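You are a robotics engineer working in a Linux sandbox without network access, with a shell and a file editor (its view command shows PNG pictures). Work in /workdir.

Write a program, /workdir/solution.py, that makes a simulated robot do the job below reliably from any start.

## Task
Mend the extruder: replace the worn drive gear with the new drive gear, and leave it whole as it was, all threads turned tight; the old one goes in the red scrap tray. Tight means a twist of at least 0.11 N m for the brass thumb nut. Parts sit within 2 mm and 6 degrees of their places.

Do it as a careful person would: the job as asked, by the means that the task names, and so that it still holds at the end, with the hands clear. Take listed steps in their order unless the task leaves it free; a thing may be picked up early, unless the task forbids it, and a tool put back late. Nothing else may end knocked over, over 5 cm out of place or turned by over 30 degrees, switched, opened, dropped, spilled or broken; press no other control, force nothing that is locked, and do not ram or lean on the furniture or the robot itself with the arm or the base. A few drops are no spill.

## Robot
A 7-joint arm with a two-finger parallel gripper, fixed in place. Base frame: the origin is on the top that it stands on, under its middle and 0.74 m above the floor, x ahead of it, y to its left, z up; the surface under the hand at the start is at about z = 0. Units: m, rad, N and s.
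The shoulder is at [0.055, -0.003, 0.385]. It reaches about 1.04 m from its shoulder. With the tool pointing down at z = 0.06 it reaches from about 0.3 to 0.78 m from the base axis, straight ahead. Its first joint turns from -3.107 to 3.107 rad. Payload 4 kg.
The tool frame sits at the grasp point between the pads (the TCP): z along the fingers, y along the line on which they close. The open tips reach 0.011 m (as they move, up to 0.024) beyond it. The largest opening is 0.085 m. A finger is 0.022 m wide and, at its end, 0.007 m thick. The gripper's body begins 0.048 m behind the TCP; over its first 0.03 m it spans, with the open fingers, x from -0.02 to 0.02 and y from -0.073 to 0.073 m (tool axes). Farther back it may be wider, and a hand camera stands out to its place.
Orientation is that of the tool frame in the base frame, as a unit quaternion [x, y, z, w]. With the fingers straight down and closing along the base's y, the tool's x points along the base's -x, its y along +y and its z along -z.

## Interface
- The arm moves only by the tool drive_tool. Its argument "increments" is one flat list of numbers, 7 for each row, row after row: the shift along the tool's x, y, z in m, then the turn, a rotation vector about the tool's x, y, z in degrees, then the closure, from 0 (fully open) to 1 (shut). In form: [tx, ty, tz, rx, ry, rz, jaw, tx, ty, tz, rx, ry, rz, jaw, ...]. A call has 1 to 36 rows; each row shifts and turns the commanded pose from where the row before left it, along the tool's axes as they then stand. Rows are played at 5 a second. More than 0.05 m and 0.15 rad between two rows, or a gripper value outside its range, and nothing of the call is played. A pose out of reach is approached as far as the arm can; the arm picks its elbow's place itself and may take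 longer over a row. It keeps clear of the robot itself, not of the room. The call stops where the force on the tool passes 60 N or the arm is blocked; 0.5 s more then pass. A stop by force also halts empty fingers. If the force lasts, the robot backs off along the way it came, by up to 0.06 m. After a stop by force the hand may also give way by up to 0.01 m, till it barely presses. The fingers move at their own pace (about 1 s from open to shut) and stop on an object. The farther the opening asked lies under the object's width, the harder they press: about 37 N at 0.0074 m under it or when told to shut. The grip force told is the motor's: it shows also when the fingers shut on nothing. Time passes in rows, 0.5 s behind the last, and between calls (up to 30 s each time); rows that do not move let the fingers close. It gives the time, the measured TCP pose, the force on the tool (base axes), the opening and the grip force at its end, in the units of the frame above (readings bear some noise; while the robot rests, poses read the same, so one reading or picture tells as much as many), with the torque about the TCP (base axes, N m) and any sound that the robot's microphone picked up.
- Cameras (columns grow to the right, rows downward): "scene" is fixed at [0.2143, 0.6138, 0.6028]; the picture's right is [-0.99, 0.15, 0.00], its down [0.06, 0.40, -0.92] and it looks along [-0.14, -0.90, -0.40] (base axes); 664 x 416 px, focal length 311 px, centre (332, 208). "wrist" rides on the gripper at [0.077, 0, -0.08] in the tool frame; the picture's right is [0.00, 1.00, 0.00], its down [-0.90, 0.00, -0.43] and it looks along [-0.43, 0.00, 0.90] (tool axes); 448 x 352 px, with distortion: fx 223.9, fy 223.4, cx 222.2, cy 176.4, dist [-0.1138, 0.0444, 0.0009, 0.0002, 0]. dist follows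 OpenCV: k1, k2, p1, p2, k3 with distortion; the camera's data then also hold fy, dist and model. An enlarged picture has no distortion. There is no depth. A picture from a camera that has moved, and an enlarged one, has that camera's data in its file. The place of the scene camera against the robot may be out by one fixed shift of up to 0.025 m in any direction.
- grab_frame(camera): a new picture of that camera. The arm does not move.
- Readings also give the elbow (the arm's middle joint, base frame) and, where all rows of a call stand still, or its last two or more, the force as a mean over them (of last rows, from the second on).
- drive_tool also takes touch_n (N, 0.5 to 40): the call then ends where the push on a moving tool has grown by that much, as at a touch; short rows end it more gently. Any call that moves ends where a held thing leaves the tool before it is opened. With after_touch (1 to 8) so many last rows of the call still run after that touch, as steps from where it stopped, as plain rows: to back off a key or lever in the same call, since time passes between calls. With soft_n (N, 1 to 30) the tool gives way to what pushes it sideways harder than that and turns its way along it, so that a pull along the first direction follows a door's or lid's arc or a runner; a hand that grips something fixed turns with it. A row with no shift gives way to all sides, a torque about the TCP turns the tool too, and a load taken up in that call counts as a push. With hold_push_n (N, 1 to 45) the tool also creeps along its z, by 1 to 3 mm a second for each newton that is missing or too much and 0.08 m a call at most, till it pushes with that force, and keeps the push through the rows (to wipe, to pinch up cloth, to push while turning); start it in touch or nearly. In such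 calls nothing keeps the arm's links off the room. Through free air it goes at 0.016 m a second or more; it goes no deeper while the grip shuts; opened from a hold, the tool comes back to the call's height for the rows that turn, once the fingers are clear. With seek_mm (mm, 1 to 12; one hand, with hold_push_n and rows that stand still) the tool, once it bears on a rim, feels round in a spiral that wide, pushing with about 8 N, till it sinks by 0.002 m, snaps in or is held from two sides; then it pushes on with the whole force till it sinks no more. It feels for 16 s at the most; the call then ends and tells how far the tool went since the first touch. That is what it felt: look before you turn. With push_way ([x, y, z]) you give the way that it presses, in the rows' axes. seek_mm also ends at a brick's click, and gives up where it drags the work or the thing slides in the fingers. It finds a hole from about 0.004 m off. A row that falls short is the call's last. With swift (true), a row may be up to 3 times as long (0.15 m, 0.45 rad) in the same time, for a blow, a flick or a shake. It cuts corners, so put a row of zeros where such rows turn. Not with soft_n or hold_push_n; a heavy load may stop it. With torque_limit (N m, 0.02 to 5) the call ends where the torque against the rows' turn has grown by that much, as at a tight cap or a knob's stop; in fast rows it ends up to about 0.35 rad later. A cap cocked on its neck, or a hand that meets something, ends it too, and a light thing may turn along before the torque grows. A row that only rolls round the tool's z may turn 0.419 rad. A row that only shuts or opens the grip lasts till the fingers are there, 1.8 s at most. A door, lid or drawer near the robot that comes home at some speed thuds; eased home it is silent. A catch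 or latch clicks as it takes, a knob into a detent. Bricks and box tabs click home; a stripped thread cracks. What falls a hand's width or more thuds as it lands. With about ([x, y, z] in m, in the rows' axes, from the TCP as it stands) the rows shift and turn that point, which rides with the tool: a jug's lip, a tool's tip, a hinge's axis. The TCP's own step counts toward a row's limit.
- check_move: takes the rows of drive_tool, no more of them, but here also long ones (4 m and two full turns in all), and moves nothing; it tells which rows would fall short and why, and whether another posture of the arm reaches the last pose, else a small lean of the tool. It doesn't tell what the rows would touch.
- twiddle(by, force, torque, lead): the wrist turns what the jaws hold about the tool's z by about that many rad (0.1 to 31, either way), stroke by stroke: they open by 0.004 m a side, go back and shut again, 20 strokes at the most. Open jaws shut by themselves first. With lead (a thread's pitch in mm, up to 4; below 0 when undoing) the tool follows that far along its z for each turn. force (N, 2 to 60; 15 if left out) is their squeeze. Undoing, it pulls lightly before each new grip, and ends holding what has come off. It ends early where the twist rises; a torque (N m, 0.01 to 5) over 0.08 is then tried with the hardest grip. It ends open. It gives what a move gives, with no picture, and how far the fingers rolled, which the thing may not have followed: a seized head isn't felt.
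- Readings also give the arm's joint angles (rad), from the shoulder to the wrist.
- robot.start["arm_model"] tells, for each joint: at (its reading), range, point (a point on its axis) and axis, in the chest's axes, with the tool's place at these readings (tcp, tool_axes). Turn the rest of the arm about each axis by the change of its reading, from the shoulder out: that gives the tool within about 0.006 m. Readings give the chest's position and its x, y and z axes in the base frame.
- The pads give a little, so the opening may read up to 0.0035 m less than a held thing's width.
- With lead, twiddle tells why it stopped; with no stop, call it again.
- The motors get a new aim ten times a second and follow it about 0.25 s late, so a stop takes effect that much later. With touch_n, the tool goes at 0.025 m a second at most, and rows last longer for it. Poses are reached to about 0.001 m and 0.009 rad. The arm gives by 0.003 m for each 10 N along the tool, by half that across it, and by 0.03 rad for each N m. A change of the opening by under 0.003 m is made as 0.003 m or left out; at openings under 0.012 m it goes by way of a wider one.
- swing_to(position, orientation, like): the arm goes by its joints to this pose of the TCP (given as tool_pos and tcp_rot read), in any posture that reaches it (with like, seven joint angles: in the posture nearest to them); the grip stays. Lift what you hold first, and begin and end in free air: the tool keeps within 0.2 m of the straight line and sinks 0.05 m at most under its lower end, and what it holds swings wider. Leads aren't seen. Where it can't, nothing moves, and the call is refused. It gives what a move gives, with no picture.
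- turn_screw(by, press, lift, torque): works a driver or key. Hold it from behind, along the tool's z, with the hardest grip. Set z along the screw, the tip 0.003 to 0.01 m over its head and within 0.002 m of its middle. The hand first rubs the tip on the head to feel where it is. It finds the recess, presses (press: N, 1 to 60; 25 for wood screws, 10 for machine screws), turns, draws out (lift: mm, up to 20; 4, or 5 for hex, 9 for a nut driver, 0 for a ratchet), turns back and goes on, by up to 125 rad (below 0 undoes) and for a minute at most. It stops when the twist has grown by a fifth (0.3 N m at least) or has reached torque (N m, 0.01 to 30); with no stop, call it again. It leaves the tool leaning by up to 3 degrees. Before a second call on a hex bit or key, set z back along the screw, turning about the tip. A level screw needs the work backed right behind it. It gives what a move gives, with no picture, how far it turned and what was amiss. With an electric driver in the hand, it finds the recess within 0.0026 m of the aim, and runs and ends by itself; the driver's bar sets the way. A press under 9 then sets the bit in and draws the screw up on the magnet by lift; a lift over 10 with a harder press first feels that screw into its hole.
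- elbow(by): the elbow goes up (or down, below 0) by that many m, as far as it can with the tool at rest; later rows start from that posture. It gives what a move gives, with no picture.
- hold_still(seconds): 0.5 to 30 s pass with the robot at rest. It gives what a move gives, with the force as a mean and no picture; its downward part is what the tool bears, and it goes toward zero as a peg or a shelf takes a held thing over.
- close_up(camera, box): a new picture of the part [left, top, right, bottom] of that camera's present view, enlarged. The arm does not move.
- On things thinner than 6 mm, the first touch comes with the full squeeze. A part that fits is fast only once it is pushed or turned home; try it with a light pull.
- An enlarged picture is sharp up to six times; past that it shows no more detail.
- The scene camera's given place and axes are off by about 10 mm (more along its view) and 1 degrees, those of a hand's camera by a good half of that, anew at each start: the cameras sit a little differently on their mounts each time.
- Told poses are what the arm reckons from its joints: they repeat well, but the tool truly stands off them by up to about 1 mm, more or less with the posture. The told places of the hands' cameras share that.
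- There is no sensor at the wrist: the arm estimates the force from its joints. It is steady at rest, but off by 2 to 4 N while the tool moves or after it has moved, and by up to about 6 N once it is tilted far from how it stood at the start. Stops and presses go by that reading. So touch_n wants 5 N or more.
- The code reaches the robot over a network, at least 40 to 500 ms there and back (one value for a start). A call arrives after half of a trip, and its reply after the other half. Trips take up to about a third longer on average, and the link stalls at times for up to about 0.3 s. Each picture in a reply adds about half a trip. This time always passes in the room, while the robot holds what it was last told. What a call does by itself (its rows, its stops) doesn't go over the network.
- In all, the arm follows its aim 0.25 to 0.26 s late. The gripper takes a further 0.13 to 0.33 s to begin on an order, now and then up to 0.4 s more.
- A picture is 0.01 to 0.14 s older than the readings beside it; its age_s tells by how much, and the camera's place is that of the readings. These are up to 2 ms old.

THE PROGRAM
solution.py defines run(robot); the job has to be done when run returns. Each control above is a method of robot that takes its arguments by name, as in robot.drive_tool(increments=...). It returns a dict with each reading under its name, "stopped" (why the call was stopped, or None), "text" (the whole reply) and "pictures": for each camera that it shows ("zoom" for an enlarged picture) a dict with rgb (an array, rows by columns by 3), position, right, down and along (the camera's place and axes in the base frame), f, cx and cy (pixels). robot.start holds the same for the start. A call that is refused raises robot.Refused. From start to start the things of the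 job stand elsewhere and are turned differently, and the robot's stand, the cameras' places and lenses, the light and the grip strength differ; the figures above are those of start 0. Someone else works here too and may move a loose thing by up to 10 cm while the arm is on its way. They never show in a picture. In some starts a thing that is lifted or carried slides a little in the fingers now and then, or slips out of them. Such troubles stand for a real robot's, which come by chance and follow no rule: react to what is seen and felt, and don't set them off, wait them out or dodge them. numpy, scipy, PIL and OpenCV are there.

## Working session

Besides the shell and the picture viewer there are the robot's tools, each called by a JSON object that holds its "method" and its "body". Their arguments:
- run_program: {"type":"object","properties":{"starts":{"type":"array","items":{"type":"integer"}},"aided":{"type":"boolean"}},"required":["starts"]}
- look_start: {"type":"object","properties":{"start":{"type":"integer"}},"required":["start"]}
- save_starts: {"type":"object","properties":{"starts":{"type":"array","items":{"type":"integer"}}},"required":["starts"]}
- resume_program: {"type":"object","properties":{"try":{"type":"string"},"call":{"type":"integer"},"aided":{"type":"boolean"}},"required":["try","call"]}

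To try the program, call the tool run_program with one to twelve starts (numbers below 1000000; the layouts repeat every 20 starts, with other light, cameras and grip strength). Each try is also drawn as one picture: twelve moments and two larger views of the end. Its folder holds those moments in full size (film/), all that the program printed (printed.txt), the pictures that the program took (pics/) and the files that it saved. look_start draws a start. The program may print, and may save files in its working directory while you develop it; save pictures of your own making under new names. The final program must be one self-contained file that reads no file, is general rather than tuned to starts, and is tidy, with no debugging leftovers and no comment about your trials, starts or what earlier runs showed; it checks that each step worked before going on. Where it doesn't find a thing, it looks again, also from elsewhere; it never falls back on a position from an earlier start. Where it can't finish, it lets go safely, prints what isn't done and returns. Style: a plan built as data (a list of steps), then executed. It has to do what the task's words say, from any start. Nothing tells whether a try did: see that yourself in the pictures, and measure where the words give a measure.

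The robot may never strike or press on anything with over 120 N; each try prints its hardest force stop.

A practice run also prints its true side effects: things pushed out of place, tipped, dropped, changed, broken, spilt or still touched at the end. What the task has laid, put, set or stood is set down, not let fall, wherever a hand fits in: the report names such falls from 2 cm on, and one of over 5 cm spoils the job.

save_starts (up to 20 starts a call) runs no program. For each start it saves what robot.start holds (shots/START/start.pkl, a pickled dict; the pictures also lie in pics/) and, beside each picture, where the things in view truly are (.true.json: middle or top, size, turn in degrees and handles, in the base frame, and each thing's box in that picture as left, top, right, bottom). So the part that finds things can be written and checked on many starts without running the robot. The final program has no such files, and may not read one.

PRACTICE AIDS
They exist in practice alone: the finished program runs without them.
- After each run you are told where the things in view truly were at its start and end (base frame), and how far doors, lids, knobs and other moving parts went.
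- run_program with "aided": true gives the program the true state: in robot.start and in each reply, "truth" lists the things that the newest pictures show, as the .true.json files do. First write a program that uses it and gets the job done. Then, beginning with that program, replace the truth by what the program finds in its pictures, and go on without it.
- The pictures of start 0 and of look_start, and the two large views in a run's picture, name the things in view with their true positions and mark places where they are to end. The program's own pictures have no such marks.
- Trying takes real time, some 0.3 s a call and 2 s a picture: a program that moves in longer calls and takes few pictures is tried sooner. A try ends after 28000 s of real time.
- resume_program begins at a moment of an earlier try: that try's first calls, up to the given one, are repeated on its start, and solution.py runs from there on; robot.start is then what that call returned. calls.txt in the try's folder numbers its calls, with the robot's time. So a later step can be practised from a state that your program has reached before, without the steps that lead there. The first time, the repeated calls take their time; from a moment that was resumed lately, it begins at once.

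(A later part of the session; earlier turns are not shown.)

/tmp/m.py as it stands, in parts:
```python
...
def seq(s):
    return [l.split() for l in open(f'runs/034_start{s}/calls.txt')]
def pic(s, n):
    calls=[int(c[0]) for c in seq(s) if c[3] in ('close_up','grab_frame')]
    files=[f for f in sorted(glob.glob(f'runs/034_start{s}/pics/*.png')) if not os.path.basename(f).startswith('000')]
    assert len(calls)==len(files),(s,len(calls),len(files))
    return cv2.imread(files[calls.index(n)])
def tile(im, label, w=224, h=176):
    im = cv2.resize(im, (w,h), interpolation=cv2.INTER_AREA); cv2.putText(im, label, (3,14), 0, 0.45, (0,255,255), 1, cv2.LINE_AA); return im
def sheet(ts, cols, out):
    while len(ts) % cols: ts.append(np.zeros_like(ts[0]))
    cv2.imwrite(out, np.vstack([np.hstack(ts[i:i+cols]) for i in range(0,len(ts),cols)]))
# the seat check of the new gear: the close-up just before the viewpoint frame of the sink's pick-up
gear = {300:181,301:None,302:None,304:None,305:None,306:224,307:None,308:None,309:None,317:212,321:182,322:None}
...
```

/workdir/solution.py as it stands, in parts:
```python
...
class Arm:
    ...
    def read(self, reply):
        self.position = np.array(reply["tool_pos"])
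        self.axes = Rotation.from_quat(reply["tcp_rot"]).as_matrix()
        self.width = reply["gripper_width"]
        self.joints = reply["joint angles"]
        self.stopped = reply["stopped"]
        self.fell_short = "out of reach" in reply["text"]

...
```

View /tmp/gears.png

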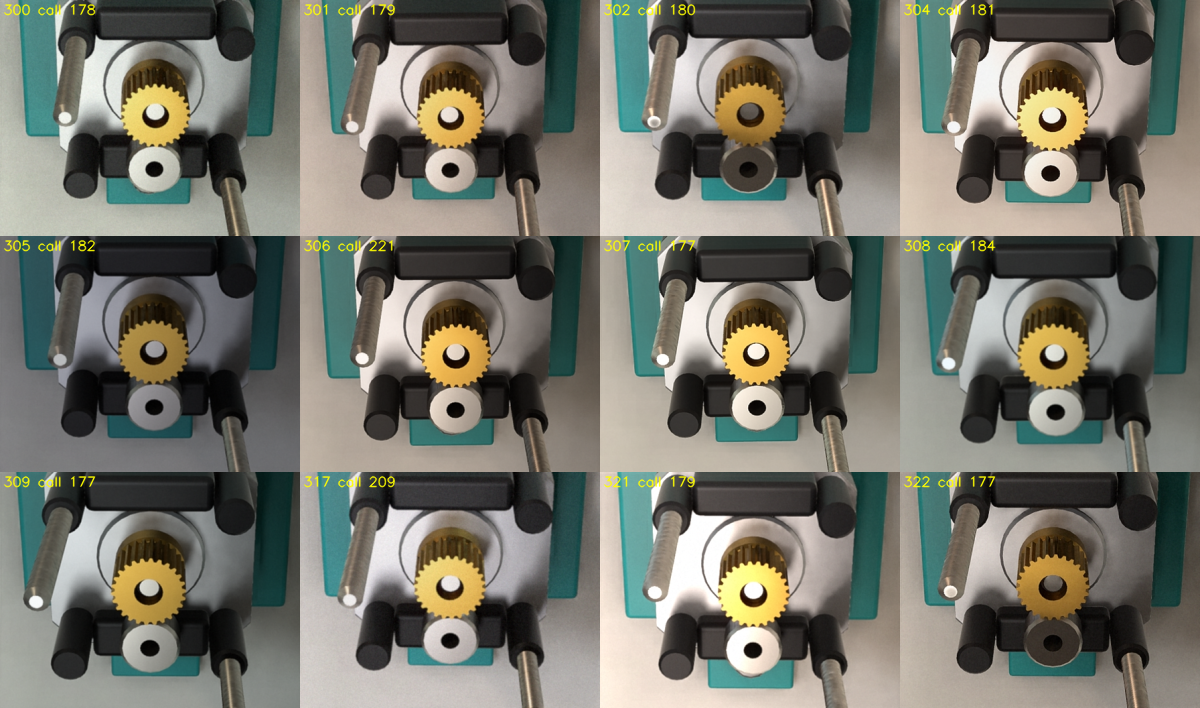

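View /tmp/extra.png

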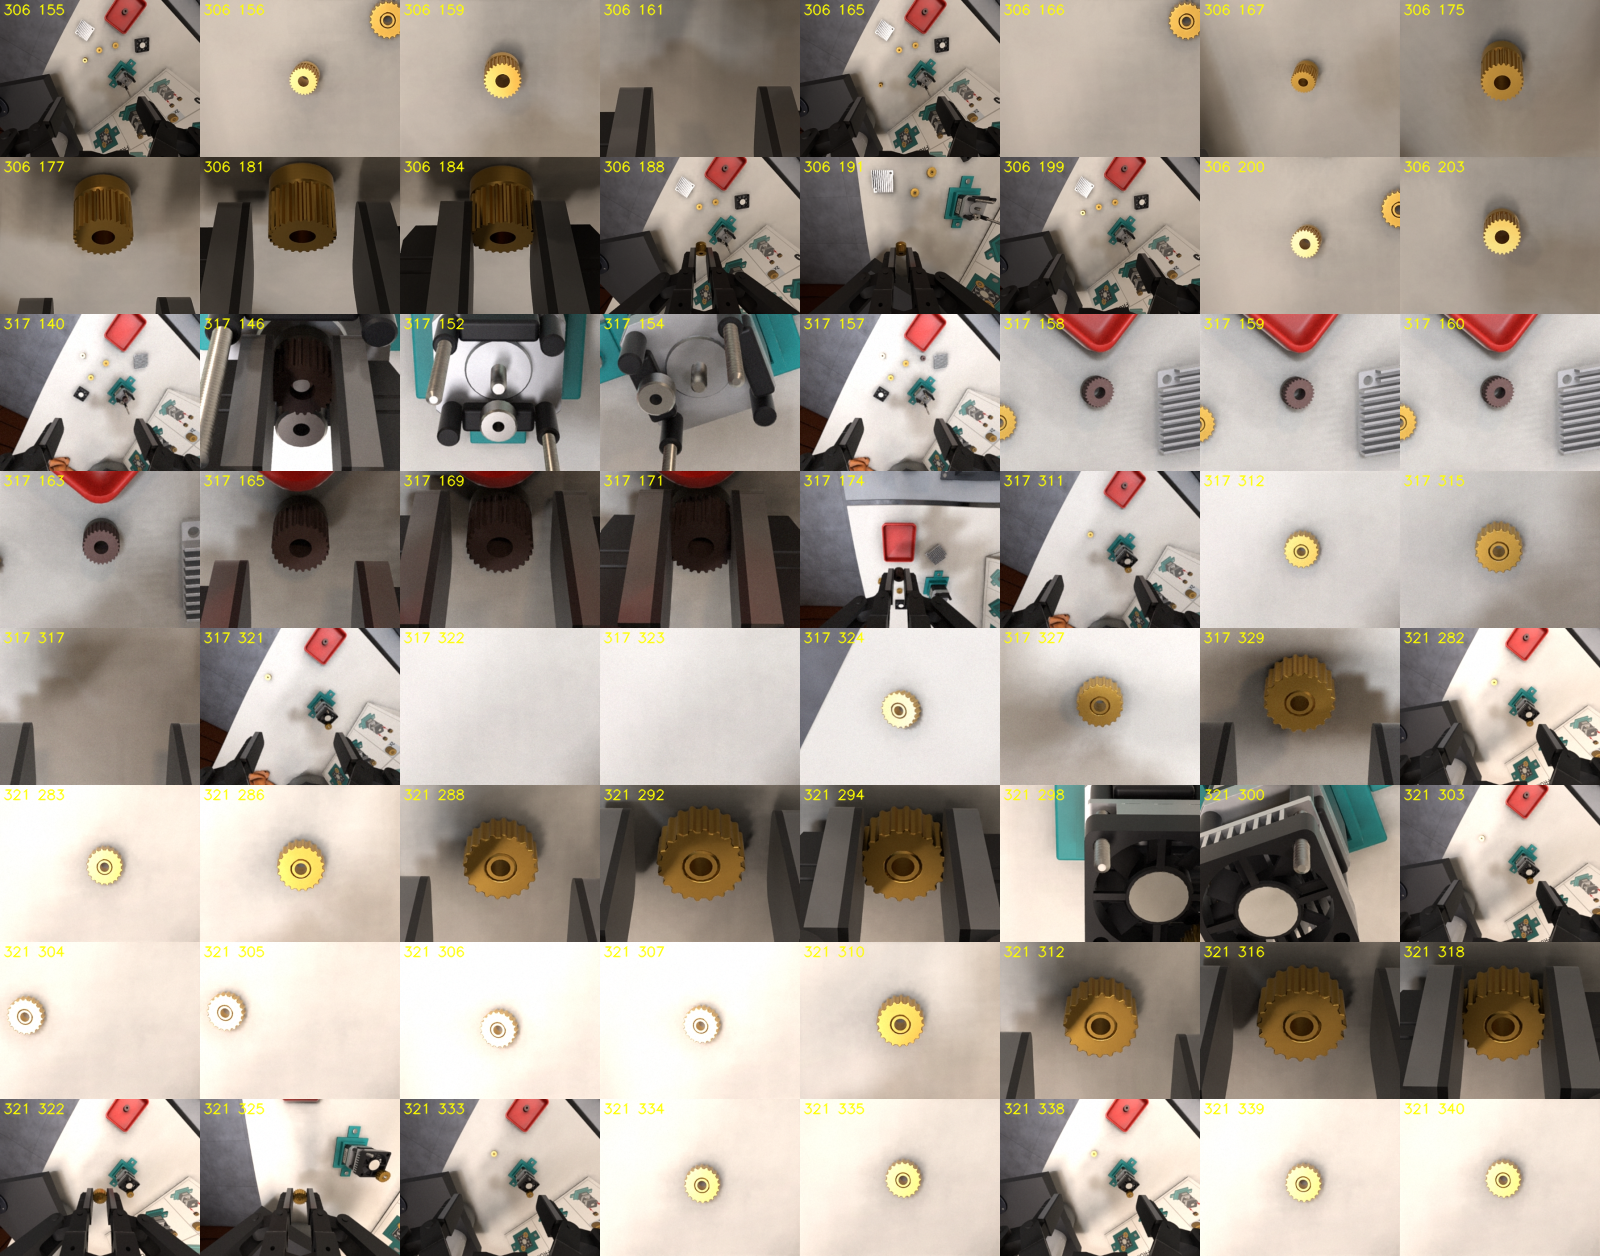

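{"method": "run_program", "body": {"starts": [403,410,411,412,413,414,415,416,418,419,433,436]}}

```text
start 403: the program ran to its end; ended at 856 s after 365 calls; force stops 0; side effects: none; picture: runs/035_start403/film.png
truly, at the start (base frame, m): new drive gear middle [0.388, 0.372, 0.007], turned -170.0 degrees; extruder heat sink middle [0.43, 0.282, 0.069], turned -180.0 degrees; extruder fan middle [0.43, 0.282, 0.079], turned -180.0 degrees; brass thumb nut middle [0.446, 0.298, 0.089], turned -180.0 degrees; brass thumb nut middle [0.414, 0.266, 0.089], turned -180.0 degrees; red scrap tray top [0.57, 0.392, 0.004], turned 180.0 degrees; leaflet middle [0.386, 0.056, 0.133], turned 172.0 degrees; red scrap tray middle [0.57, 0.392, 0.01], turned 180.0 degrees
truly, at the end (base frame, m): extruder heat sink middle [0.43, 0.282, 0.069], turned -180.0 degrees; extruder fan middle [0.43, 0.282, 0.08], turned 179.0 degrees; brass thumb nut middle [0.446, 0.298, 0.089], turned -39.0 degrees; brass thumb nut middle [0.414, 0.266, 0.089], turned -20.0 degrees; worn drive gear middle [0.572, 0.391, 0.011], turned -180.0 degrees; red scrap tray top [0.57, 0.392, 0.004], turned -180.0 degrees; red scrap tray middle [0.57, 0.392, 0.01], turned -180.0 degrees; leaflet middle [0.386, 0.056, 0.133], turned 172.0 degrees; nozzle case middle [0.725, 0.377, 0.025], turned 180.0 degrees; nozzle wire case middle [0.75, 0.442, 0.031], turned 180.0 degrees
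The extruder is mended.

start 410: the program ran to its end; ended at 849 s after 352 calls; force stops 0; side effects: none; picture: runs/035_start410/film.png
truly, at the start (base frame, m): new drive gear middle [0.448, 0.384, 0.007], turned 173.0 degrees; extruder heat sink middle [0.43, 0.282, 0.069], turned -180.0 degrees; extruder fan middle [0.43, 0.282, 0.079], turned -180.0 degrees; brass thumb nut middle [0.446, 0.298, 0.089], turned -180.0 degrees; brass thumb nut middle [0.414, 0.266, 0.089], turned -180.0 degrees; red scrap tray top [0.57, 0.392, 0.004], turned 180.0 degrees; leaflet middle [0.41, 0.083, 0.133], turned -173.0 degrees; red scrap tray middle [0.57, 0.392, 0.01], turned 180.0 degrees
truly, at the end (base frame, m): extruder heat sink middle [0.43, 0.282, 0.069], turned -180.0 degrees; extruder fan middle [0.43, 0.283, 0.08], turned 180.0 degrees; brass thumb nut middle [0.446, 0.298, 0.089], turned -49.0 degrees; brass thumb nut middle [0.414, 0.266, 0.089], turned -26.0 degrees; worn drive gear middle [0.571, 0.392, 0.011], turned 180.0 degrees; red scrap tray top [0.57, 0.392, 0.004], turned 180.0 degrees; red scrap tray middle [0.57, 0.392, 0.01], turned 180.0 degrees; leaflet middle [0.41, 0.083, 0.133], turned -173.0 degrees; nozzle case middle [0.725, 0.377, 0.025], turned 180.0 degrees; nozzle wire case middle [0.75, 0.442, 0.031], turned 180.0 degrees
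The extruder is mended.

start 411: the program ran to its end; ended at 875 s after 350 calls; force stops 0; side effects: none; picture: runs/035_start411/film.png
truly, at the start (base frame, m): new drive gear middle [0.275, 0.201, 0.007], turned -154.0 degrees; extruder heat sink middle [0.317, 0.15, 0.069], turned -135.0 degrees; extruder fan middle [0.317, 0.15, 0.079], turned -135.0 degrees; brass thumb nut middle [0.317, 0.172, 0.089], turned -135.0 degrees; brass thumb nut middle [0.317, 0.128, 0.089], turned -135.0 degrees; red scrap tray top [0.338, 0.327, 0.004], turned -135.0 degrees; leaflet middle [0.409, -0.057, 0.133], turned -115.0 degrees
truly, at the end (base frame, m): extruder heat sink middle [0.317, 0.15, 0.069], turned -135.0 degrees; extruder fan middle [0.317, 0.15, 0.08], turned -135.0 degrees; brass thumb nut middle [0.317, 0.172, 0.089], turned 12.0 degrees; brass thumb nut middle [0.317, 0.128, 0.089], turned 5.0 degrees; worn drive gear middle [0.339, 0.328, 0.011], turned -135.0 degrees; red scrap tray top [0.338, 0.327, 0.004], turned -135.0 degrees; red scrap tray middle [0.338, 0.327, 0.01], turned -135.0 degrees; leaflet middle [0.409, -0.057, 0.133], turned -115.0 degrees; nozzle case middle [0.458, 0.426, 0.025], turned -135.0 degrees; nozzle wire case middle [0.43, 0.489, 0.031], turned -135.0 degrees
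The extruder is mended.

start 412: the program ran to its end; ended at 1063 s after 493 calls; force stops 0; side effects: none; picture: runs/035_start412/film.png
truly, at the start (base frame, m): new drive gear middle [0.239, -0.305, 0.007], turned 124.0 degrees; extruder heat sink middle [0.282, -0.43, 0.069], turned 90.0 degrees; extruder fan middle [0.282, -0.43, 0.079], turned 90.0 degrees; brass thumb nut middle [0.297, -0.446, 0.089], turned 90.0 degrees; brass thumb nut middle [0.266, -0.415, 0.089], turned 90.0 degrees; red scrap tray top [0.392, -0.57, 0.004], turned 90.0 degrees; leaflet middle [-0.009, -0.408, 0.133], turned 71.0 degrees
truly, at the end (base frame, m): extruder heat sink middle [0.281, -0.43, 0.069], turned 90.0 degrees; extruder fan middle [0.282, -0.43, 0.08], turned 90.0 degrees; brass thumb nut middle [0.297, -0.446, 0.089], turned 178.0 degrees; brass thumb nut middle [0.266, -0.415, 0.089], turned -127.0 degrees; worn drive gear middle [0.393, -0.572, 0.011], turned 90.0 degrees; red scrap tray top [0.392, -0.57, 0.004], turned 90.0 degrees; red scrap tray middle [0.392, -0.57, 0.01], turned 90.0 degrees; nozzle case middle [0.377, -0.725, 0.025], turned 90.0 degrees; nozzle wire case middle [0.442, -0.75, 0.031], turned 90.0 degrees; leaflet middle [-0.009, -0.408, 0.133], turned 71.0 degrees
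The extruder is mended.

start 413: the program ran to its end; ended at 929 s after 398 calls; force stops 0; side effects: none; picture: runs/035_start413/film.png
truly, at the start (base frame, m): new drive gear middle [0.419, 0.347, 0.007], turned -160.0 degrees; extruder heat sink middle [0.43, 0.282, 0.069], turned -180.0 degrees; extruder fan middle [0.43, 0.282, 0.079], turned -180.0 degrees; brass thumb nut middle [0.446, 0.298, 0.089], turned -180.0 degrees; brass thumb nut middle [0.414, 0.266, 0.089], turned -180.0 degrees; red scrap tray top [0.57, 0.392, 0.004], turned 180.0 degrees; leaflet middle [0.364, 0.073, 0.133], turned -167.0 degrees; red scrap tray middle [0.57, 0.392, 0.01], turned 180.0 degrees; nozzle case middle [0.725, 0.377, 0.025], turned 180.0 degrees
truly, at the end (base frame, m): extruder heat sink middle [0.43, 0.282, 0.069], turned -180.0 degrees; extruder fan middle [0.429, 0.282, 0.08], turned 180.0 degrees; brass thumb nut middle [0.446, 0.298, 0.089], turned -62.0 degrees; brass thumb nut middle [0.414, 0.266, 0.089], turned -59.0 degrees; worn drive gear middle [0.571, 0.392, 0.011], turned -180.0 degrees; red scrap tray top [0.57, 0.392, 0.004], turned 180.0 degrees; red scrap tray middle [0.57, 0.392, 0.01], turned 180.0 degrees; leaflet middle [0.364, 0.073, 0.133], turned -167.0 degrees; nozzle case middle [0.725, 0.377, 0.025], turned 180.0 degrees; nozzle wire case middle [0.75, 0.442, 0.031], turned 180.0 degrees
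The extruder is mended.

start 414: the program ran to its end; ended at 871 s after 364 calls; force stops 0; side effects: none; picture: runs/035_start414/film.png
truly, at the start (base frame, m): new drive gear middle [0.322, 0.358, 0.007], turned 147.0 degrees; extruder heat sink middle [0.43, 0.282, 0.069], turned -180.0 degrees; extruder fan middle [0.43, 0.282, 0.079], turned -180.0 degrees; brass thumb nut middle [0.446, 0.298, 0.089], turned -180.0 degrees; brass thumb nut middle [0.414, 0.266, 0.089], turned -180.0 degrees; red scrap tray top [0.57, 0.392, 0.004], turned -180.0 degrees; leaflet middle [0.384, 0.062, 0.133], turned 160.0 degrees; red scrap tray middle [0.57, 0.392, 0.01], turned -180.0 degrees
truly, at the end (base frame, m): extruder heat sink middle [0.43, 0.282, 0.069], turned -179.0 degrees; extruder fan middle [0.43, 0.282, 0.08], turned -179.0 degrees; brass thumb nut middle [0.446, 0.298, 0.089], turned -35.0 degrees; brass thumb nut middle [0.414, 0.266, 0.089], turned -48.0 degrees; worn drive gear middle [0.571, 0.392, 0.011], turned 180.0 degrees; red scrap tray top [0.57, 0.392, 0.004], turned 180.0 degrees; red scrap tray middle [0.57, 0.392, 0.01], turned 180.0 degrees; leaflet middle [0.384, 0.062, 0.133], turned 160.0 degrees; nozzle case middle [0.725, 0.377, 0.025], turned -180.0 degrees; nozzle wire case middle [0.75, 0.442, 0.031], turned -180.0 degrees
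The extruder is mended.

start 415: the program ran to its end; ended at 770 s after 357 calls; force stops 0; side effects: none; picture: runs/035_start415/film.png
truly, at the start (base frame, m): extruder heat sink middle [0.282, -0.43, 0.069], turned 90.0 degrees; extruder fan middle [0.282, -0.43, 0.079], turned 90.0 degrees; brass thumb nut middle [0.297, -0.446, 0.089], turned 90.0 degrees; brass thumb nut middle [0.266, -0.415, 0.089], turned 90.0 degrees; red scrap tray top [0.392, -0.57, 0.004], turned 90.0 degrees; leaflet middle [0.078, -0.392, 0.133], turned 89.0 degrees
truly, at the end (base frame, m): extruder heat sink middle [0.282, -0.43, 0.069], turned 90.0 degrees; extruder fan middle [0.282, -0.43, 0.08], turned 90.0 degrees; brass thumb nut middle [0.297, -0.446, 0.089], turned -125.0 degrees; brass thumb nut middle [0.266, -0.415, 0.089], turned -141.0 degrees; worn drive gear middle [0.392, -0.572, 0.011], turned 90.0 degrees; red scrap tray top [0.392, -0.57, 0.004], turned 90.0 degrees; red scrap tray middle [0.392, -0.57, 0.01], turned 90.0 degrees; leaflet middle [0.078, -0.392, 0.133], turned 89.0 degrees; nozzle case middle [0.377, -0.725, 0.025], turned 90.0 degrees; nozzle wire case middle [0.442, -0.75, 0.031], turned 90.0 degrees
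The extruder is mended.

start 416: the program ran to its end; ended at 760 s after 351 calls; force stops 0; side effects: none; picture: runs/035_start416/film.png
truly, at the start (base frame, m): new drive gear middle [0.24, 0.221, 0.007], turned -105.0 degrees; extruder heat sink middle [0.317, 0.15, 0.069], turned -135.0 degrees; extruder fan middle [0.317, 0.15, 0.079], turned -135.0 degrees; brass thumb nut middle [0.317, 0.172, 0.089], turned -135.0 degrees; brass thumb nut middle [0.317, 0.128, 0.089], turned -135.0 degrees; red scrap tray top [0.338, 0.327, 0.004], turned -135.0 degrees; red scrap tray middle [0.338, 0.327, 0.01], turned -135.0 degrees; nozzle wire case middle [0.43, 0.489, 0.031], turned -135.0 degrees; nozzle case middle [0.458, 0.426, 0.025], turned -135.0 degrees; bed spray bottle middle [0.508, 0.532, 0.05], turned -135.0 degrees
truly, at the end (base frame, m): extruder heat sink middle [0.317, 0.15, 0.069], turned -135.0 degrees; extruder fan middle [0.317, 0.149, 0.08], turned -135.0 degrees; brass thumb nut middle [0.317, 0.172, 0.089], turned 12.0 degrees; brass thumb nut middle [0.317, 0.128, 0.089], turned 43.0 degrees; worn drive gear middle [0.338, 0.328, 0.011], turned -135.0 degrees; red scrap tray top [0.338, 0.327, 0.004], turned -135.0 degrees; red scrap tray middle [0.338, 0.327, 0.01], turned -135.0 degrees; nozzle case middle [0.458, 0.426, 0.025], turned -135.0 degrees; leaflet middle [0.403, -0.105, 0.133], turned -116.0 degrees; nozzle wire case middle [0.43, 0.489, 0.031], turned -135.0 degrees
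The extruder is mended.

start 418: the program ran to its end; ended at 801 s after 360 calls; force stops 0; side effects: none; picture: runs/035_start418/film.png
truly, at the start (base frame, m): new drive gear middle [0.443, 0.384, 0.007], turned 164.0 degrees; extruder heat sink middle [0.43, 0.282, 0.069], turned -180.0 degrees; extruder fan middle [0.43, 0.282, 0.079], turned -180.0 degrees; brass thumb nut middle [0.446, 0.298, 0.089], turned -180.0 degrees; brass thumb nut middle [0.414, 0.266, 0.089], turned -180.0 degrees; red scrap tray top [0.57, 0.392, 0.004], turned 180.0 degrees; red scrap tray middle [0.57, 0.392, 0.01], turned 180.0 degrees; leaflet middle [0.396, -0.035, 0.133], turned 176.0 degrees; nozzle case middle [0.725, 0.377, 0.025], turned 180.0 degrees
truly, at the end (base frame, m): extruder heat sink middle [0.43, 0.282, 0.069], turned 180.0 degrees; extruder fan middle [0.43, 0.282, 0.08], turned 180.0 degrees; brass thumb nut middle [0.446, 0.298, 0.089], turned -54.0 degrees; brass thumb nut middle [0.414, 0.266, 0.089], turned -44.0 degrees; worn drive gear middle [0.571, 0.392, 0.011], turned -180.0 degrees; red scrap tray top [0.57, 0.392, 0.004], turned 180.0 degrees; red scrap tray middle [0.57, 0.392, 0.01], turned 180.0 degrees; nozzle case middle [0.725, 0.377, 0.025], turned 180.0 degrees; nozzle wire case middle [0.75, 0.442, 0.031], turned 180.0 degrees; leaflet middle [0.396, -0.035, 0.133], turned 176.0 degrees
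The extruder is mended.

start 419: the program ran to its end; ended at 945 s after 370 calls; force stops 0; side effects: none; picture: runs/035_start419/film.png
truly, at the start (base frame, m): new drive gear middle [0.444, -0.434, 0.007], turned 78.0 degrees; extruder heat sink middle [0.282, -0.43, 0.069], turned 90.0 degrees; extruder fan middle [0.282, -0.43, 0.079], turned 90.0 degrees; brass thumb nut middle [0.297, -0.446, 0.089], turned 90.0 degrees; brass thumb nut middle [0.266, -0.415, 0.089], turned 90.0 degrees; red scrap tray top [0.392, -0.57, 0.004], turned 90.0 degrees; leaflet middle [0.086, -0.367, 0.133], turned 99.0 degrees
truly, at the end (base frame, m): extruder heat sink middle [0.282, -0.43, 0.069], turned 90.0 degrees; extruder fan middle [0.281, -0.43, 0.08], turned 90.0 degrees; brass thumb nut middle [0.297, -0.446, 0.089], turned -130.0 degrees; brass thumb nut middle [0.266, -0.415, 0.089], turned -124.0 degrees; worn drive gear middle [0.393, -0.572, 0.011], turned 90.0 degrees; red scrap tray top [0.392, -0.571, 0.004], turned 90.0 degrees; red scrap tray middle [0.392, -0.571, 0.01], turned 90.0 degrees; leaflet middle [0.086, -0.367, 0.133], turned 99.0 degrees
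The extruder is mended.

start 433: the program ran to its end; ended at 753 s after 348 calls; force stops 0; side effects: none; picture: runs/035_start433/film.png
truly, at the start (base frame, m): new drive gear middle [0.419, 0.347, 0.007], turned -160.0 degrees; extruder heat sink middle [0.43, 0.282, 0.069], turned -180.0 degrees; extruder fan middle [0.43, 0.282, 0.079], turned -180.0 degrees; brass thumb nut middle [0.446, 0.298, 0.089], turned -180.0 degrees; brass thumb nut middle [0.414, 0.266, 0.089], turned -180.0 degrees; red scrap tray top [0.57, 0.392, 0.004], turned 180.0 degrees
truly, at the end (base frame, m): extruder heat sink middle [0.43, 0.282, 0.069], turned 180.0 degrees; extruder fan middle [0.43, 0.282, 0.08], turned 179.0 degrees; brass thumb nut middle [0.446, 0.298, 0.089], turned -36.0 degrees; brass thumb nut middle [0.414, 0.266, 0.089], turned -20.0 degrees; worn drive gear middle [0.572, 0.392, 0.011], turned -180.0 degrees; red scrap tray top [0.57, 0.392, 0.004], turned 180.0 degrees; red scrap tray middle [0.57, 0.392, 0.01], turned 180.0 degrees; leaflet middle [0.364, 0.073, 0.133], turned -167.0 degrees; nozzle case middle [0.725, 0.377, 0.025], turned 180.0 degrees; nozzle wire case middle [0.75, 0.442, 0.031], turned 180.0 degrees
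The extruder is mended.

start 436: the program ran to its end; ended at 740 s after 364 calls; force stops 0; side effects: none; picture: runs/035_start436/film.png
truly, at the start (base frame, m): new drive gear middle [0.24, 0.221, 0.007], turned -105.0 degrees; extruder heat sink middle [0.317, 0.15, 0.069], turned -135.0 degrees; extruder fan middle [0.317, 0.15, 0.079], turned -135.0 degrees; brass thumb nut middle [0.317, 0.172, 0.089], turned -135.0 degrees; brass thumb nut middle [0.317, 0.128, 0.089], turned -135.0 degrees; red scrap tray top [0.338, 0.327, 0.004], turned -135.0 degrees; red scrap tray middle [0.338, 0.327, 0.01], turned -135.0 degrees; nozzle wire case middle [0.43, 0.489, 0.031], turned -135.0 degrees; nozzle case middle [0.458, 0.426, 0.025], turned -135.0 degrees; bed spray bottle middle [0.508, 0.532, 0.05], turned -135.0 degrees
truly, at the end (base frame, m): extruder heat sink middle [0.317, 0.149, 0.069], turned -135.0 degrees; extruder fan middle [0.316, 0.15, 0.08], turned -135.0 degrees; brass thumb nut middle [0.317, 0.172, 0.089], turned 10.0 degrees; brass thumb nut middle [0.317, 0.128, 0.089], turned 38.0 degrees; worn drive gear middle [0.338, 0.328, 0.011], turned -135.0 degrees; red scrap tray top [0.338, 0.327, 0.004], turned -135.0 degrees; red scrap tray middle [0.338, 0.327, 0.01], turned -135.0 degrees; nozzle case middle [0.458, 0.426, 0.025], turned -135.0 degrees; leaflet middle [0.403, -0.105, 0.133], turned -116.0 degrees; nozzle wire case middle [0.43, 0.489, 0.031], turned -135.0 degrees
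The extruder is mended.
```

```bash
cd /workdir && md5sum solution.py runs/035_start403/solution.py runs/034_start300/solution.py && for d in runs/034_start30[4-8] runs/035_start*; do echo -n "${d#runs/} "; awk '{c=substr($4,1,1); if($4=="check_move")c="k"; if($4=="close_up")c="z"; if($4=="grab_frame")c="F(" $1 ")"; if($4=="swing_to")c="s"; if($4=="drive_tool")c="."; printf "%s", c}' $d/calls.txt; echo; done
```

```text
0081b80717298e95b9fa51938694e458  solution.py
0081b80717298e95b9fa51938694e458  runs/035_start403/solution.py
0081b80717298e95b9fa51938694e458  runs/034_start300/solution.py
034_start304 ...sF(5)zzzzz.zF(13).s.z.z.z.z.z.z.z.sF(32)z.sF(36)k.....z.........z..z....F(61)......sF(69)k.....z.........z..z....F(94)......sF(102)k.....z...F(113)......sF(121)k.....z...F(132)......sF(140).....z...F(150).....z.sF(159)zk.z.z...z.z...z.....z.sF(184)zk.z.z...z.z...z.....z.sF(209)zk.z.z...z..z...z.....z.sF(235)zk.z.z...z..z...z.......z.....z.z....z....z.....z..sF(288)zk.z.z...z.z...z.......z.....z.z....z....z....z......t......t..zzz.
034_start305 ...sF(5)zz.zF(10).zF(13).s.z.z.z.z.z.z.z.sF(32)z.sF(36)k.....z.........z..z....F(61)......sF(69)k.....z.........z..z....F(94)......sF(102)k.....z...F(113)......sF(121)k.....z...F(132)......sF(140).....z...F(150).....z.sF(159)zk.z.z...z..z...z.....z.sF(185)zk.z.z...z.z...z.....z.sF(210)zk.z.z...z.z...z.....z.sF(235)zk.z.z...z..z...z.....z.....z.z....z....z.....z..sF(286)zk.z.z...z..z...z.....z.....z.z....z....z.....z......t......t..zzz.
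034_start306 ...sF(5)z.zF(9).s.z.z.z.z.z.z.z.sF(28)z.sF(32)k.....z.........z..z....F(57)......sF(65)k.....z.........z..z....F(90)......sF(98)k.....z...F(109)......sF(117)k.....z...F(128)......sF(136).....z...F(146).....z.sF(155)zk.z.z..sF(165)zzkkkkkk.z.z...z..z..sF(188)k.F(191)......sF(199)zk.z.z...z.z...z.....z.sF(224)zk.z.z...z.z...z.....z.sF(249)zk.z.z...z.z...z.....z.sF(274)zk.z.z...z.z...z......sz.....z.z....z....z.....z..sF(326)zk.z.z...z.z...z.....z.....z.z....z....z.....z......t......t..zzz.
034_start307 ...sF(5)z.zF(9).s.z.z.z.z.z.z.z.sF(28)z.sF(32)k.....z.........z..z....F(57)......sF(65)k.....z.........z..z....F(90)......sF(98)k.....z...F(109)......sF(117)k.....z...F(128)......sF(136).....z...F(146).....z.sF(155)zk.z.z...z.z...z.....z.sF(180)zk.z.z...z.z...z.....z.sF(205)zk.z.z...z.z...z.....z.sF(230)zk.z.z...z.z...z.....z.....z.z....z....z....z..sF(279)zk.z.z...z..z...z.......z.....z.z....z....z.....z......t......t..zzz.
034_start308 ...sF(5)zzzz.zF(12).zF(15).s.z.z.z.z.z.z.z.sF(34)z.sF(38)k.....z.........z..z....F(63)......sF(71)k.....z.........z..z....F(96)......sF(104)k.....z...F(115)......sF(123)k.....z...F(134)......sF(142).....z...F(152).....z.sF(161)zk.z.z...z..z...z.....z.sF(187)zk.z.z...z.z...z.....z.sF(212)zk.z.z...z.z...z.....z.sF(237)zk.z.z...z..z...z.....z.....z.z....z....z.....z..sF(288)zk.z.z...z..z...z......sz.....z.z....z....z.....z......t...t......t..zzz.
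035_start403 ...sF(5)zz.zF(10).s.z.z.z.z.z.z.z.sF(29)z.sF(33)k.....z.........z..z....F(58)......sF(66)k.....z.........z..z....F(91)......sF(99)k.....z...F(110)......sF(118)k.....z...F(129)......sF(137).....z...F(147).....z.sF(156)zk.z.z...z..z...z.....z.sF(182)zk.z.z...z.z...z.....z.sF(207)zk.z.z..sF(217)zzk.z.z...z.z...z.....z.sF(243)zk.z.z...z.z...z.....z.....z.z....z....z.....z..sF(293)zk.z.z...z.z...z.......z.....z.z....z....z.....z......t...t......t..zzz.
035_start410 ...sF(5)zzz.zF(11).s.z.z.z.z.z.z.z.sF(30)z.sF(34)k.....z.........z..z....F(59)......sF(67)k.....z.........z..z....F(92)......sF(100)k.....z...F(111)......sF(119)k.....z...F(130)......sF(138).....z...F(148).....z.sF(157)zk.z.z...z..z...z.....z.sF(183)zk.z.z...z..z...z.....z.sF(209)zk.z.z...z.z...z.....z.sF(234)zk.z.z...z..z...z.....z.....z.z....z....z.....z..sF(285)zk.z.z...z..z...z.....z.....z.z....z....z.....z......t......t..zzz.
035_start411 ...sF(5)z.zF(9).s.z.z.z.z.z.z.z.sF(28)z.sF(32)k.....z.........z..z....F(57)......sF(65)k.....z.........z..z....F(90)......sF(98)k.....z...F(109)......sF(117)k.....z...F(128)......sF(136).....z...F(146).....z.sF(155)zk.z.z...z..z...z.....z.sF(181)zk.z.z...z..z...z.....z.sF(207)zk.z.z...z..z...z.....z.sF(233)zk.z.z...z..z...z.....z.....z.z....z....z.....z..sF(284)zk.z.z...z.z...z.....z.....z.z....z....z.....z......t......t..zzz.
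035_start412 ...sF(5)zzzz.zF(12).zF(15).s.z.z.z.z.z.z.z.sF(34)z.sF(38)k.....z.........z..z....F(63)......sF(71)k.....z.........z..z....F(96)......sF(104)k.....z...F(115)......sF(123)k.....z...F(134)......sF(142).....z...F(152).....z.sF(161)zk.z.z...z.z...z.....z.sF(186)zk.z.z...z.z...z.....z.sF(211)zk.z.z...z.z...z.....z.sF(236)zk.z.z...z..z...z.......z.....z.z....z....z....z...z..sF(292)zk.z.z...z..z...z.z.sF(314)zzk.z.z...z.z..sF(331)k.F(334)......sF(342)zz.sF(347)zzk.z.z...z..z...z.....z.....z......z..z....sF(393)k.........................sF(421)zz.sF(426)zzk.z.z...z.z...z.....z.....z.z....z....z.....z......t......t..zzz.
035_start413 ...sF(5)zzz.zF(11).s.z.z.z.z.z.z.z.sF(30)z.sF(34)k.....z.........z..z....F(59)......z.z.sF(71)zzzzzzzzk.z.z...z..z..sF(95)k.F(98)......sF(106)zz.sF(111)k.....z.........z..z....F(136)......sF(144)k.....z...F(155)......sF(163)k.....z...F(174)......sF(182).....z...F(192).....z.sF(201)zk.z.z...z.z...z......sz.sF(228)zk.z.z...z.z...z.....z.sF(253)zk.z.z...z.z...z.....z.sF(278)zk.z.z...z.z...z.......z.....z.z....z....z....z..sF(329)zzk.z.z...z.z...z.......z.....z.z....z....z.....z......t......t..zzz.
035_start414 ...sF(5)z.zF(9).s.z.z.z.z.z.z.z.sF(28)z.sF(32)k.....z.........z..z....F(57)......sF(65)k.....z.........z..z....F(90)......sF(98)k.....z...F(109)......sF(117)k.....z...F(128)......sF(136).....z...F(146).....z.sF(155)zk.z.z...z.z...z.....z.sF(180)zk.z.z..sF(190)zzk.z.z...z.z...z.....z.sF(216)zk.z.z...z..z...z.....z.sF(242)zk.z.z...z..z...z.......z.....z.z....z....z....z...z..sF(298)zk.z.z...z.z...z.....z.....z.z....z....z.....z......t......t..zzz.
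035_start415 ....sF(6)zzzzz.zF(14).zF(17).s.z.z.z.z.z.z.z.sF(36)z.sF(40)k.....z.........z..z....F(65)......sF(73)k.....z.........z..z....F(98)......sF(106)k.....z...F(117)......sF(125)k.....z...F(136)......sF(144).....z...F(154).....z.sF(163)zk.z.z...z..z...z.....z.sF(189)zk.z.z...z..z...z.....z.sF(215)zk.z.z...z.z...z.....z.sF(240)zk.z.z...z..z...z.....z.....z.z....z....z....z..sF(290)zk.z.z...z..z...z.....z.....z.z....z....z.....z......t......t..zzz.
035_start416 ...sF(5)zz.zF(10).s.z.z.z.z.z.z.z.sF(29)z.sF(33)k.....z.........z..z....F(58)......sF(66)k.....z.........z..z....F(91)......sF(99)k.....z...F(110)......sF(118)k.....z...F(129)......sF(137).....z...F(147).....z.sF(156)zk.z.z...z..z...z.....z.sF(182)zk.z.z...z.z...z.....z.sF(207)zk.z.z...z.z...z.....z.sF(232)zk.z.z...z..z...z.....z.....z.z....z....z....z..z..sF(285)zk.z.z...z.z...z.....z.....z.z....z....z....z......t......t..szzz.
035_start418 ...sF(5)zzzz.zF(12).s.z.z.z.z.z.z.z.sF(31)z.sF(35)k.....z.........z..z....F(60)......sF(68)k.....z.........z..z....F(93)......sF(101)k.....z...F(112)......sF(120)k.....z...F(131)......sF(139).....z...F(149).....z.sF(158)zk.z.z...z..z...z.....z.sF(184)zk.z.z...z.z...z.....z.sF(209)zk.z.z...z..z...z.....z.sF(235)zk.z.z...z.z...z.......z.....z.z....z....z.....z..sF(287)zk.z.z...z..z...z......sz.....z.z....z....z.....z......t......t...t..zzz.
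035_start419 ....sF(6)zzzzz.zF(14).zF(17).s.z.z.z.z.z.z.z.sF(36)z.sF(40)k.....z.........z..z....F(65)......sF(73)k.....z.........z..z....F(98)......sF(106)k.....z...F(117)......sF(125)k.....z...F(136)......sF(144).....z...F(154).....z.sF(163)zk.z.z...z.z...z.....z.sF(188)zk.z.z..sF(198)zzk.z.z...z..z...z.....z.sF(225)zk.z.z...z..z...z.....z.sF(251)zk.z.z...z.z...z.......z.....z.z....z....z....z..sF(302)zk.z.z...z.z...z.......z.....z.z....z....z.....z......t......t..zzz.
035_start433 ...sF(5)z.zF(9).s.z.z.z.z.z.z.z.sF(28)z.sF(32)k.....z.........z..z....F(57)......sF(65)k.....z.........z..z....F(90)......sF(98)k.....z...F(109)......sF(117)k.....z...F(128)......sF(136).....z...F(146).....z.sF(155)zk.z.z...z.z...z.....z.sF(180)zk.z.z...z.z...z.....z.sF(205)zk.z.z...z..z...z.....z.sF(231)zk.z.z...z..z...z.....z.....z.z....z....z.....z..sF(282)zk.z.z...z.z...z.....z.....z.z....z....z.....z......t......t..zzz.
035_start436 ...sF(5)zz.zF(10).s.z.z.z.z.z.z.z.sF(29)z.sF(33)k.....z.........z..z....F(58)......sF(66)k.....z.........z..z....F(91)......sF(99)k.....z...F(110)......sF(118)k.....z...F(129)......sF(137).....z...F(147).....z.sF(156)zk.z.z...z..z...z.....z.sF(182)zk.z.z...z..z...z.....z.sF(208)zk.z.z..sF(218)zzk.z.z...z.z...z.....z.sF(244)zk.z.z...z..z...z.....z.....z.z....z....z.....z..sF(295)zk.z.z...z.z...z.....z.....z.z....z....z....z...z......t......t..zzz.
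```

```bash
cd /workdir && cat > /tmp/m2.py <<'EOF'
import re
src=open('/tmp/m.py').read().split('# the seat check')[0].replace('034_','035_')
exec(src)
gear = {403:182,410:183,411:181,412:186,413:228,414:180,415:189,416:182,418:184,419:188,433:180,436:182}
ts=[]
for s,n in gear.items():
    C=seq(s); Z=[int(c[0]) for c in C if c[3]=='close_up']
    ts.append(tile(pic(s,max(z for z in Z if z<n)), f'{s} gear',200,157))
    ts.append(tile(pic(s,Z[-3]), f'{s} end',200,157))
for s,rng in ((412,(300,316)),(413,(58,73)),(403,(207,219)),(414,(183,192)),(419,(191,200)),(436,(211,220))):
    for c in seq(s):
        n=int(c[0])
        if rng[0]<=n<=rng[1] and c[3] in('close_up','grab_frame'): ts.append(tile(pic(s,n), f'{s} {n}',200,157))
sheet(ts,8,'/tmp/extra.png')
EOF
python3 /tmp/m2.py; grep -nE "#|\"\"\"" solution.py | grep -iE "start [0-9]|trial|run [0-9]|earlier|debug|TODO|practice"; grep -nE "open\(|truth|pickle|import " solution.py; python3 -m pyflakes solution.py 2>&1 | head
```

```text
320:    """The bench top around a point, as one wide picture shows it; before is an earlier map from the same place."""
371:        """Blobs where something of the shape's size has come or gone since the earlier map."""
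2:from contextlib import suppress
3:from dataclasses import dataclass, field
5:import cv2
6:import numpy as np
7:from scipy.optimize import least_squares, minimize
8:from scipy.spatial.transform import Rotation
python3.13: No module named pyflakes
```

View /tmp/extra.png

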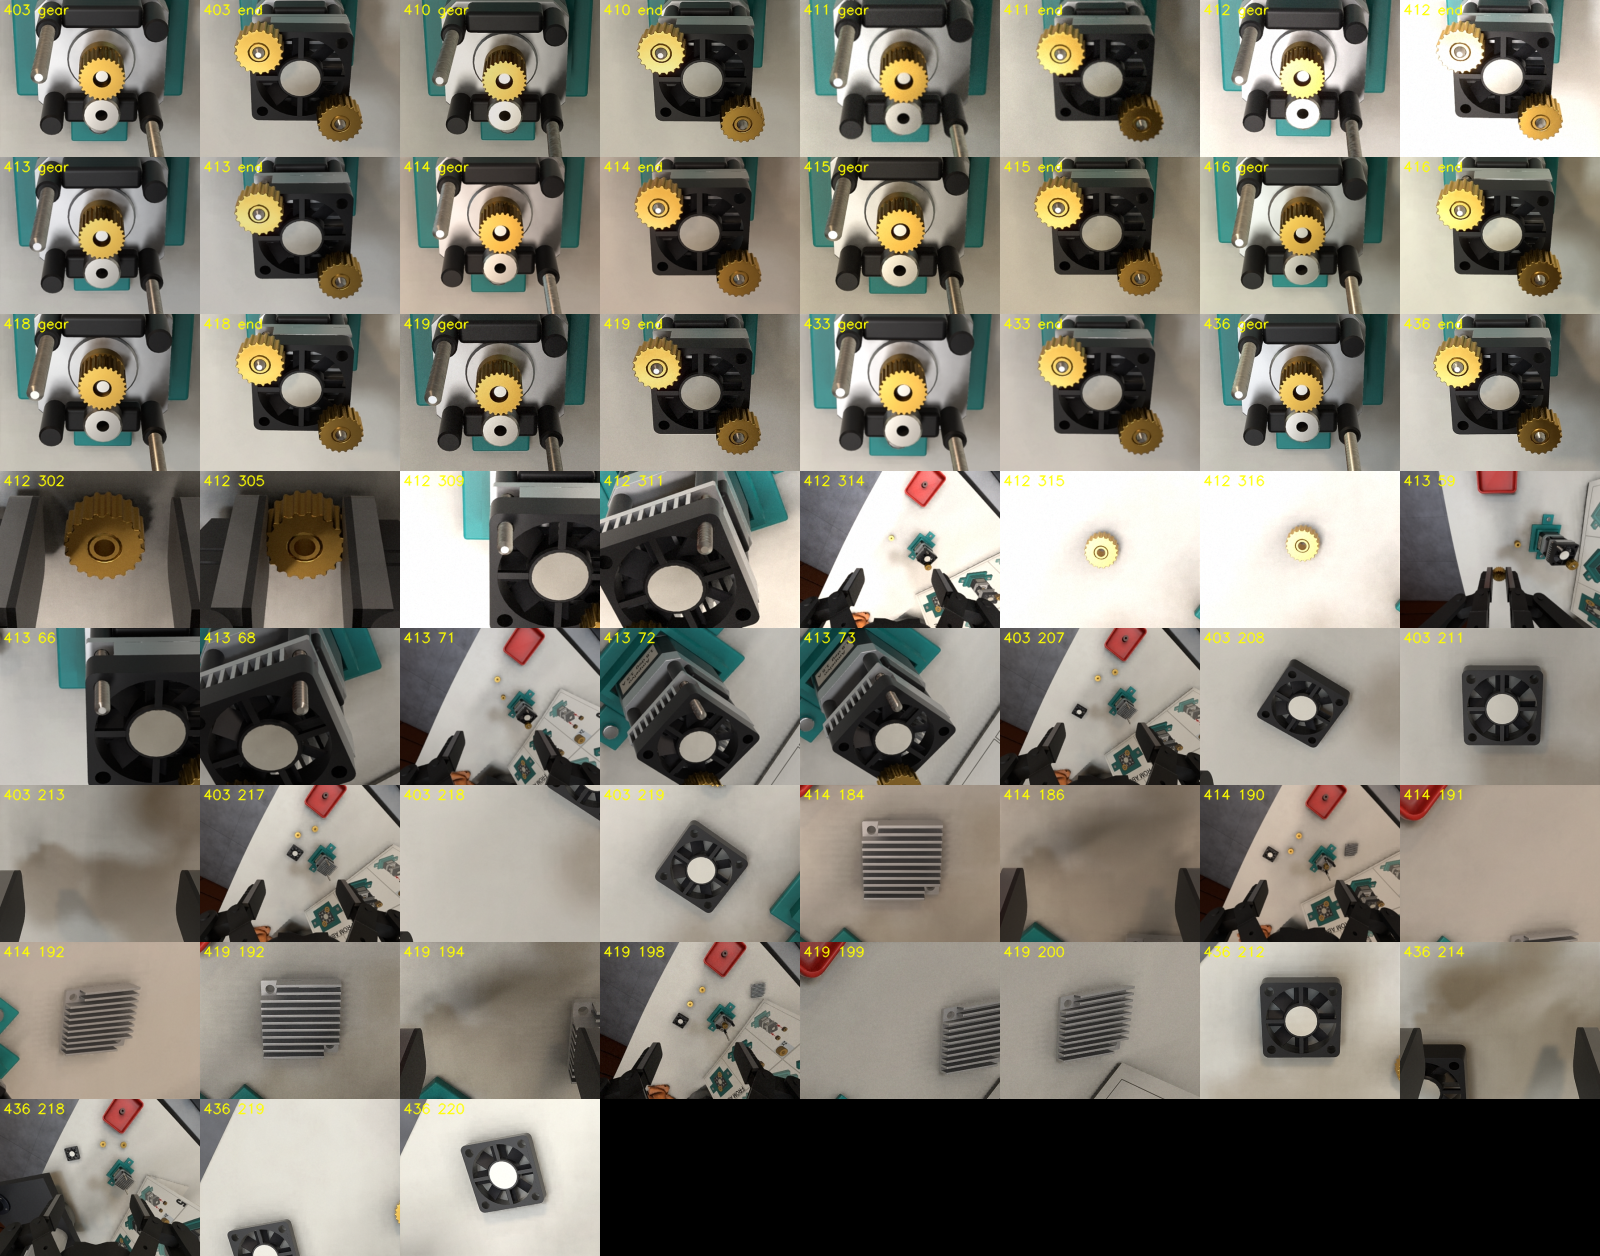

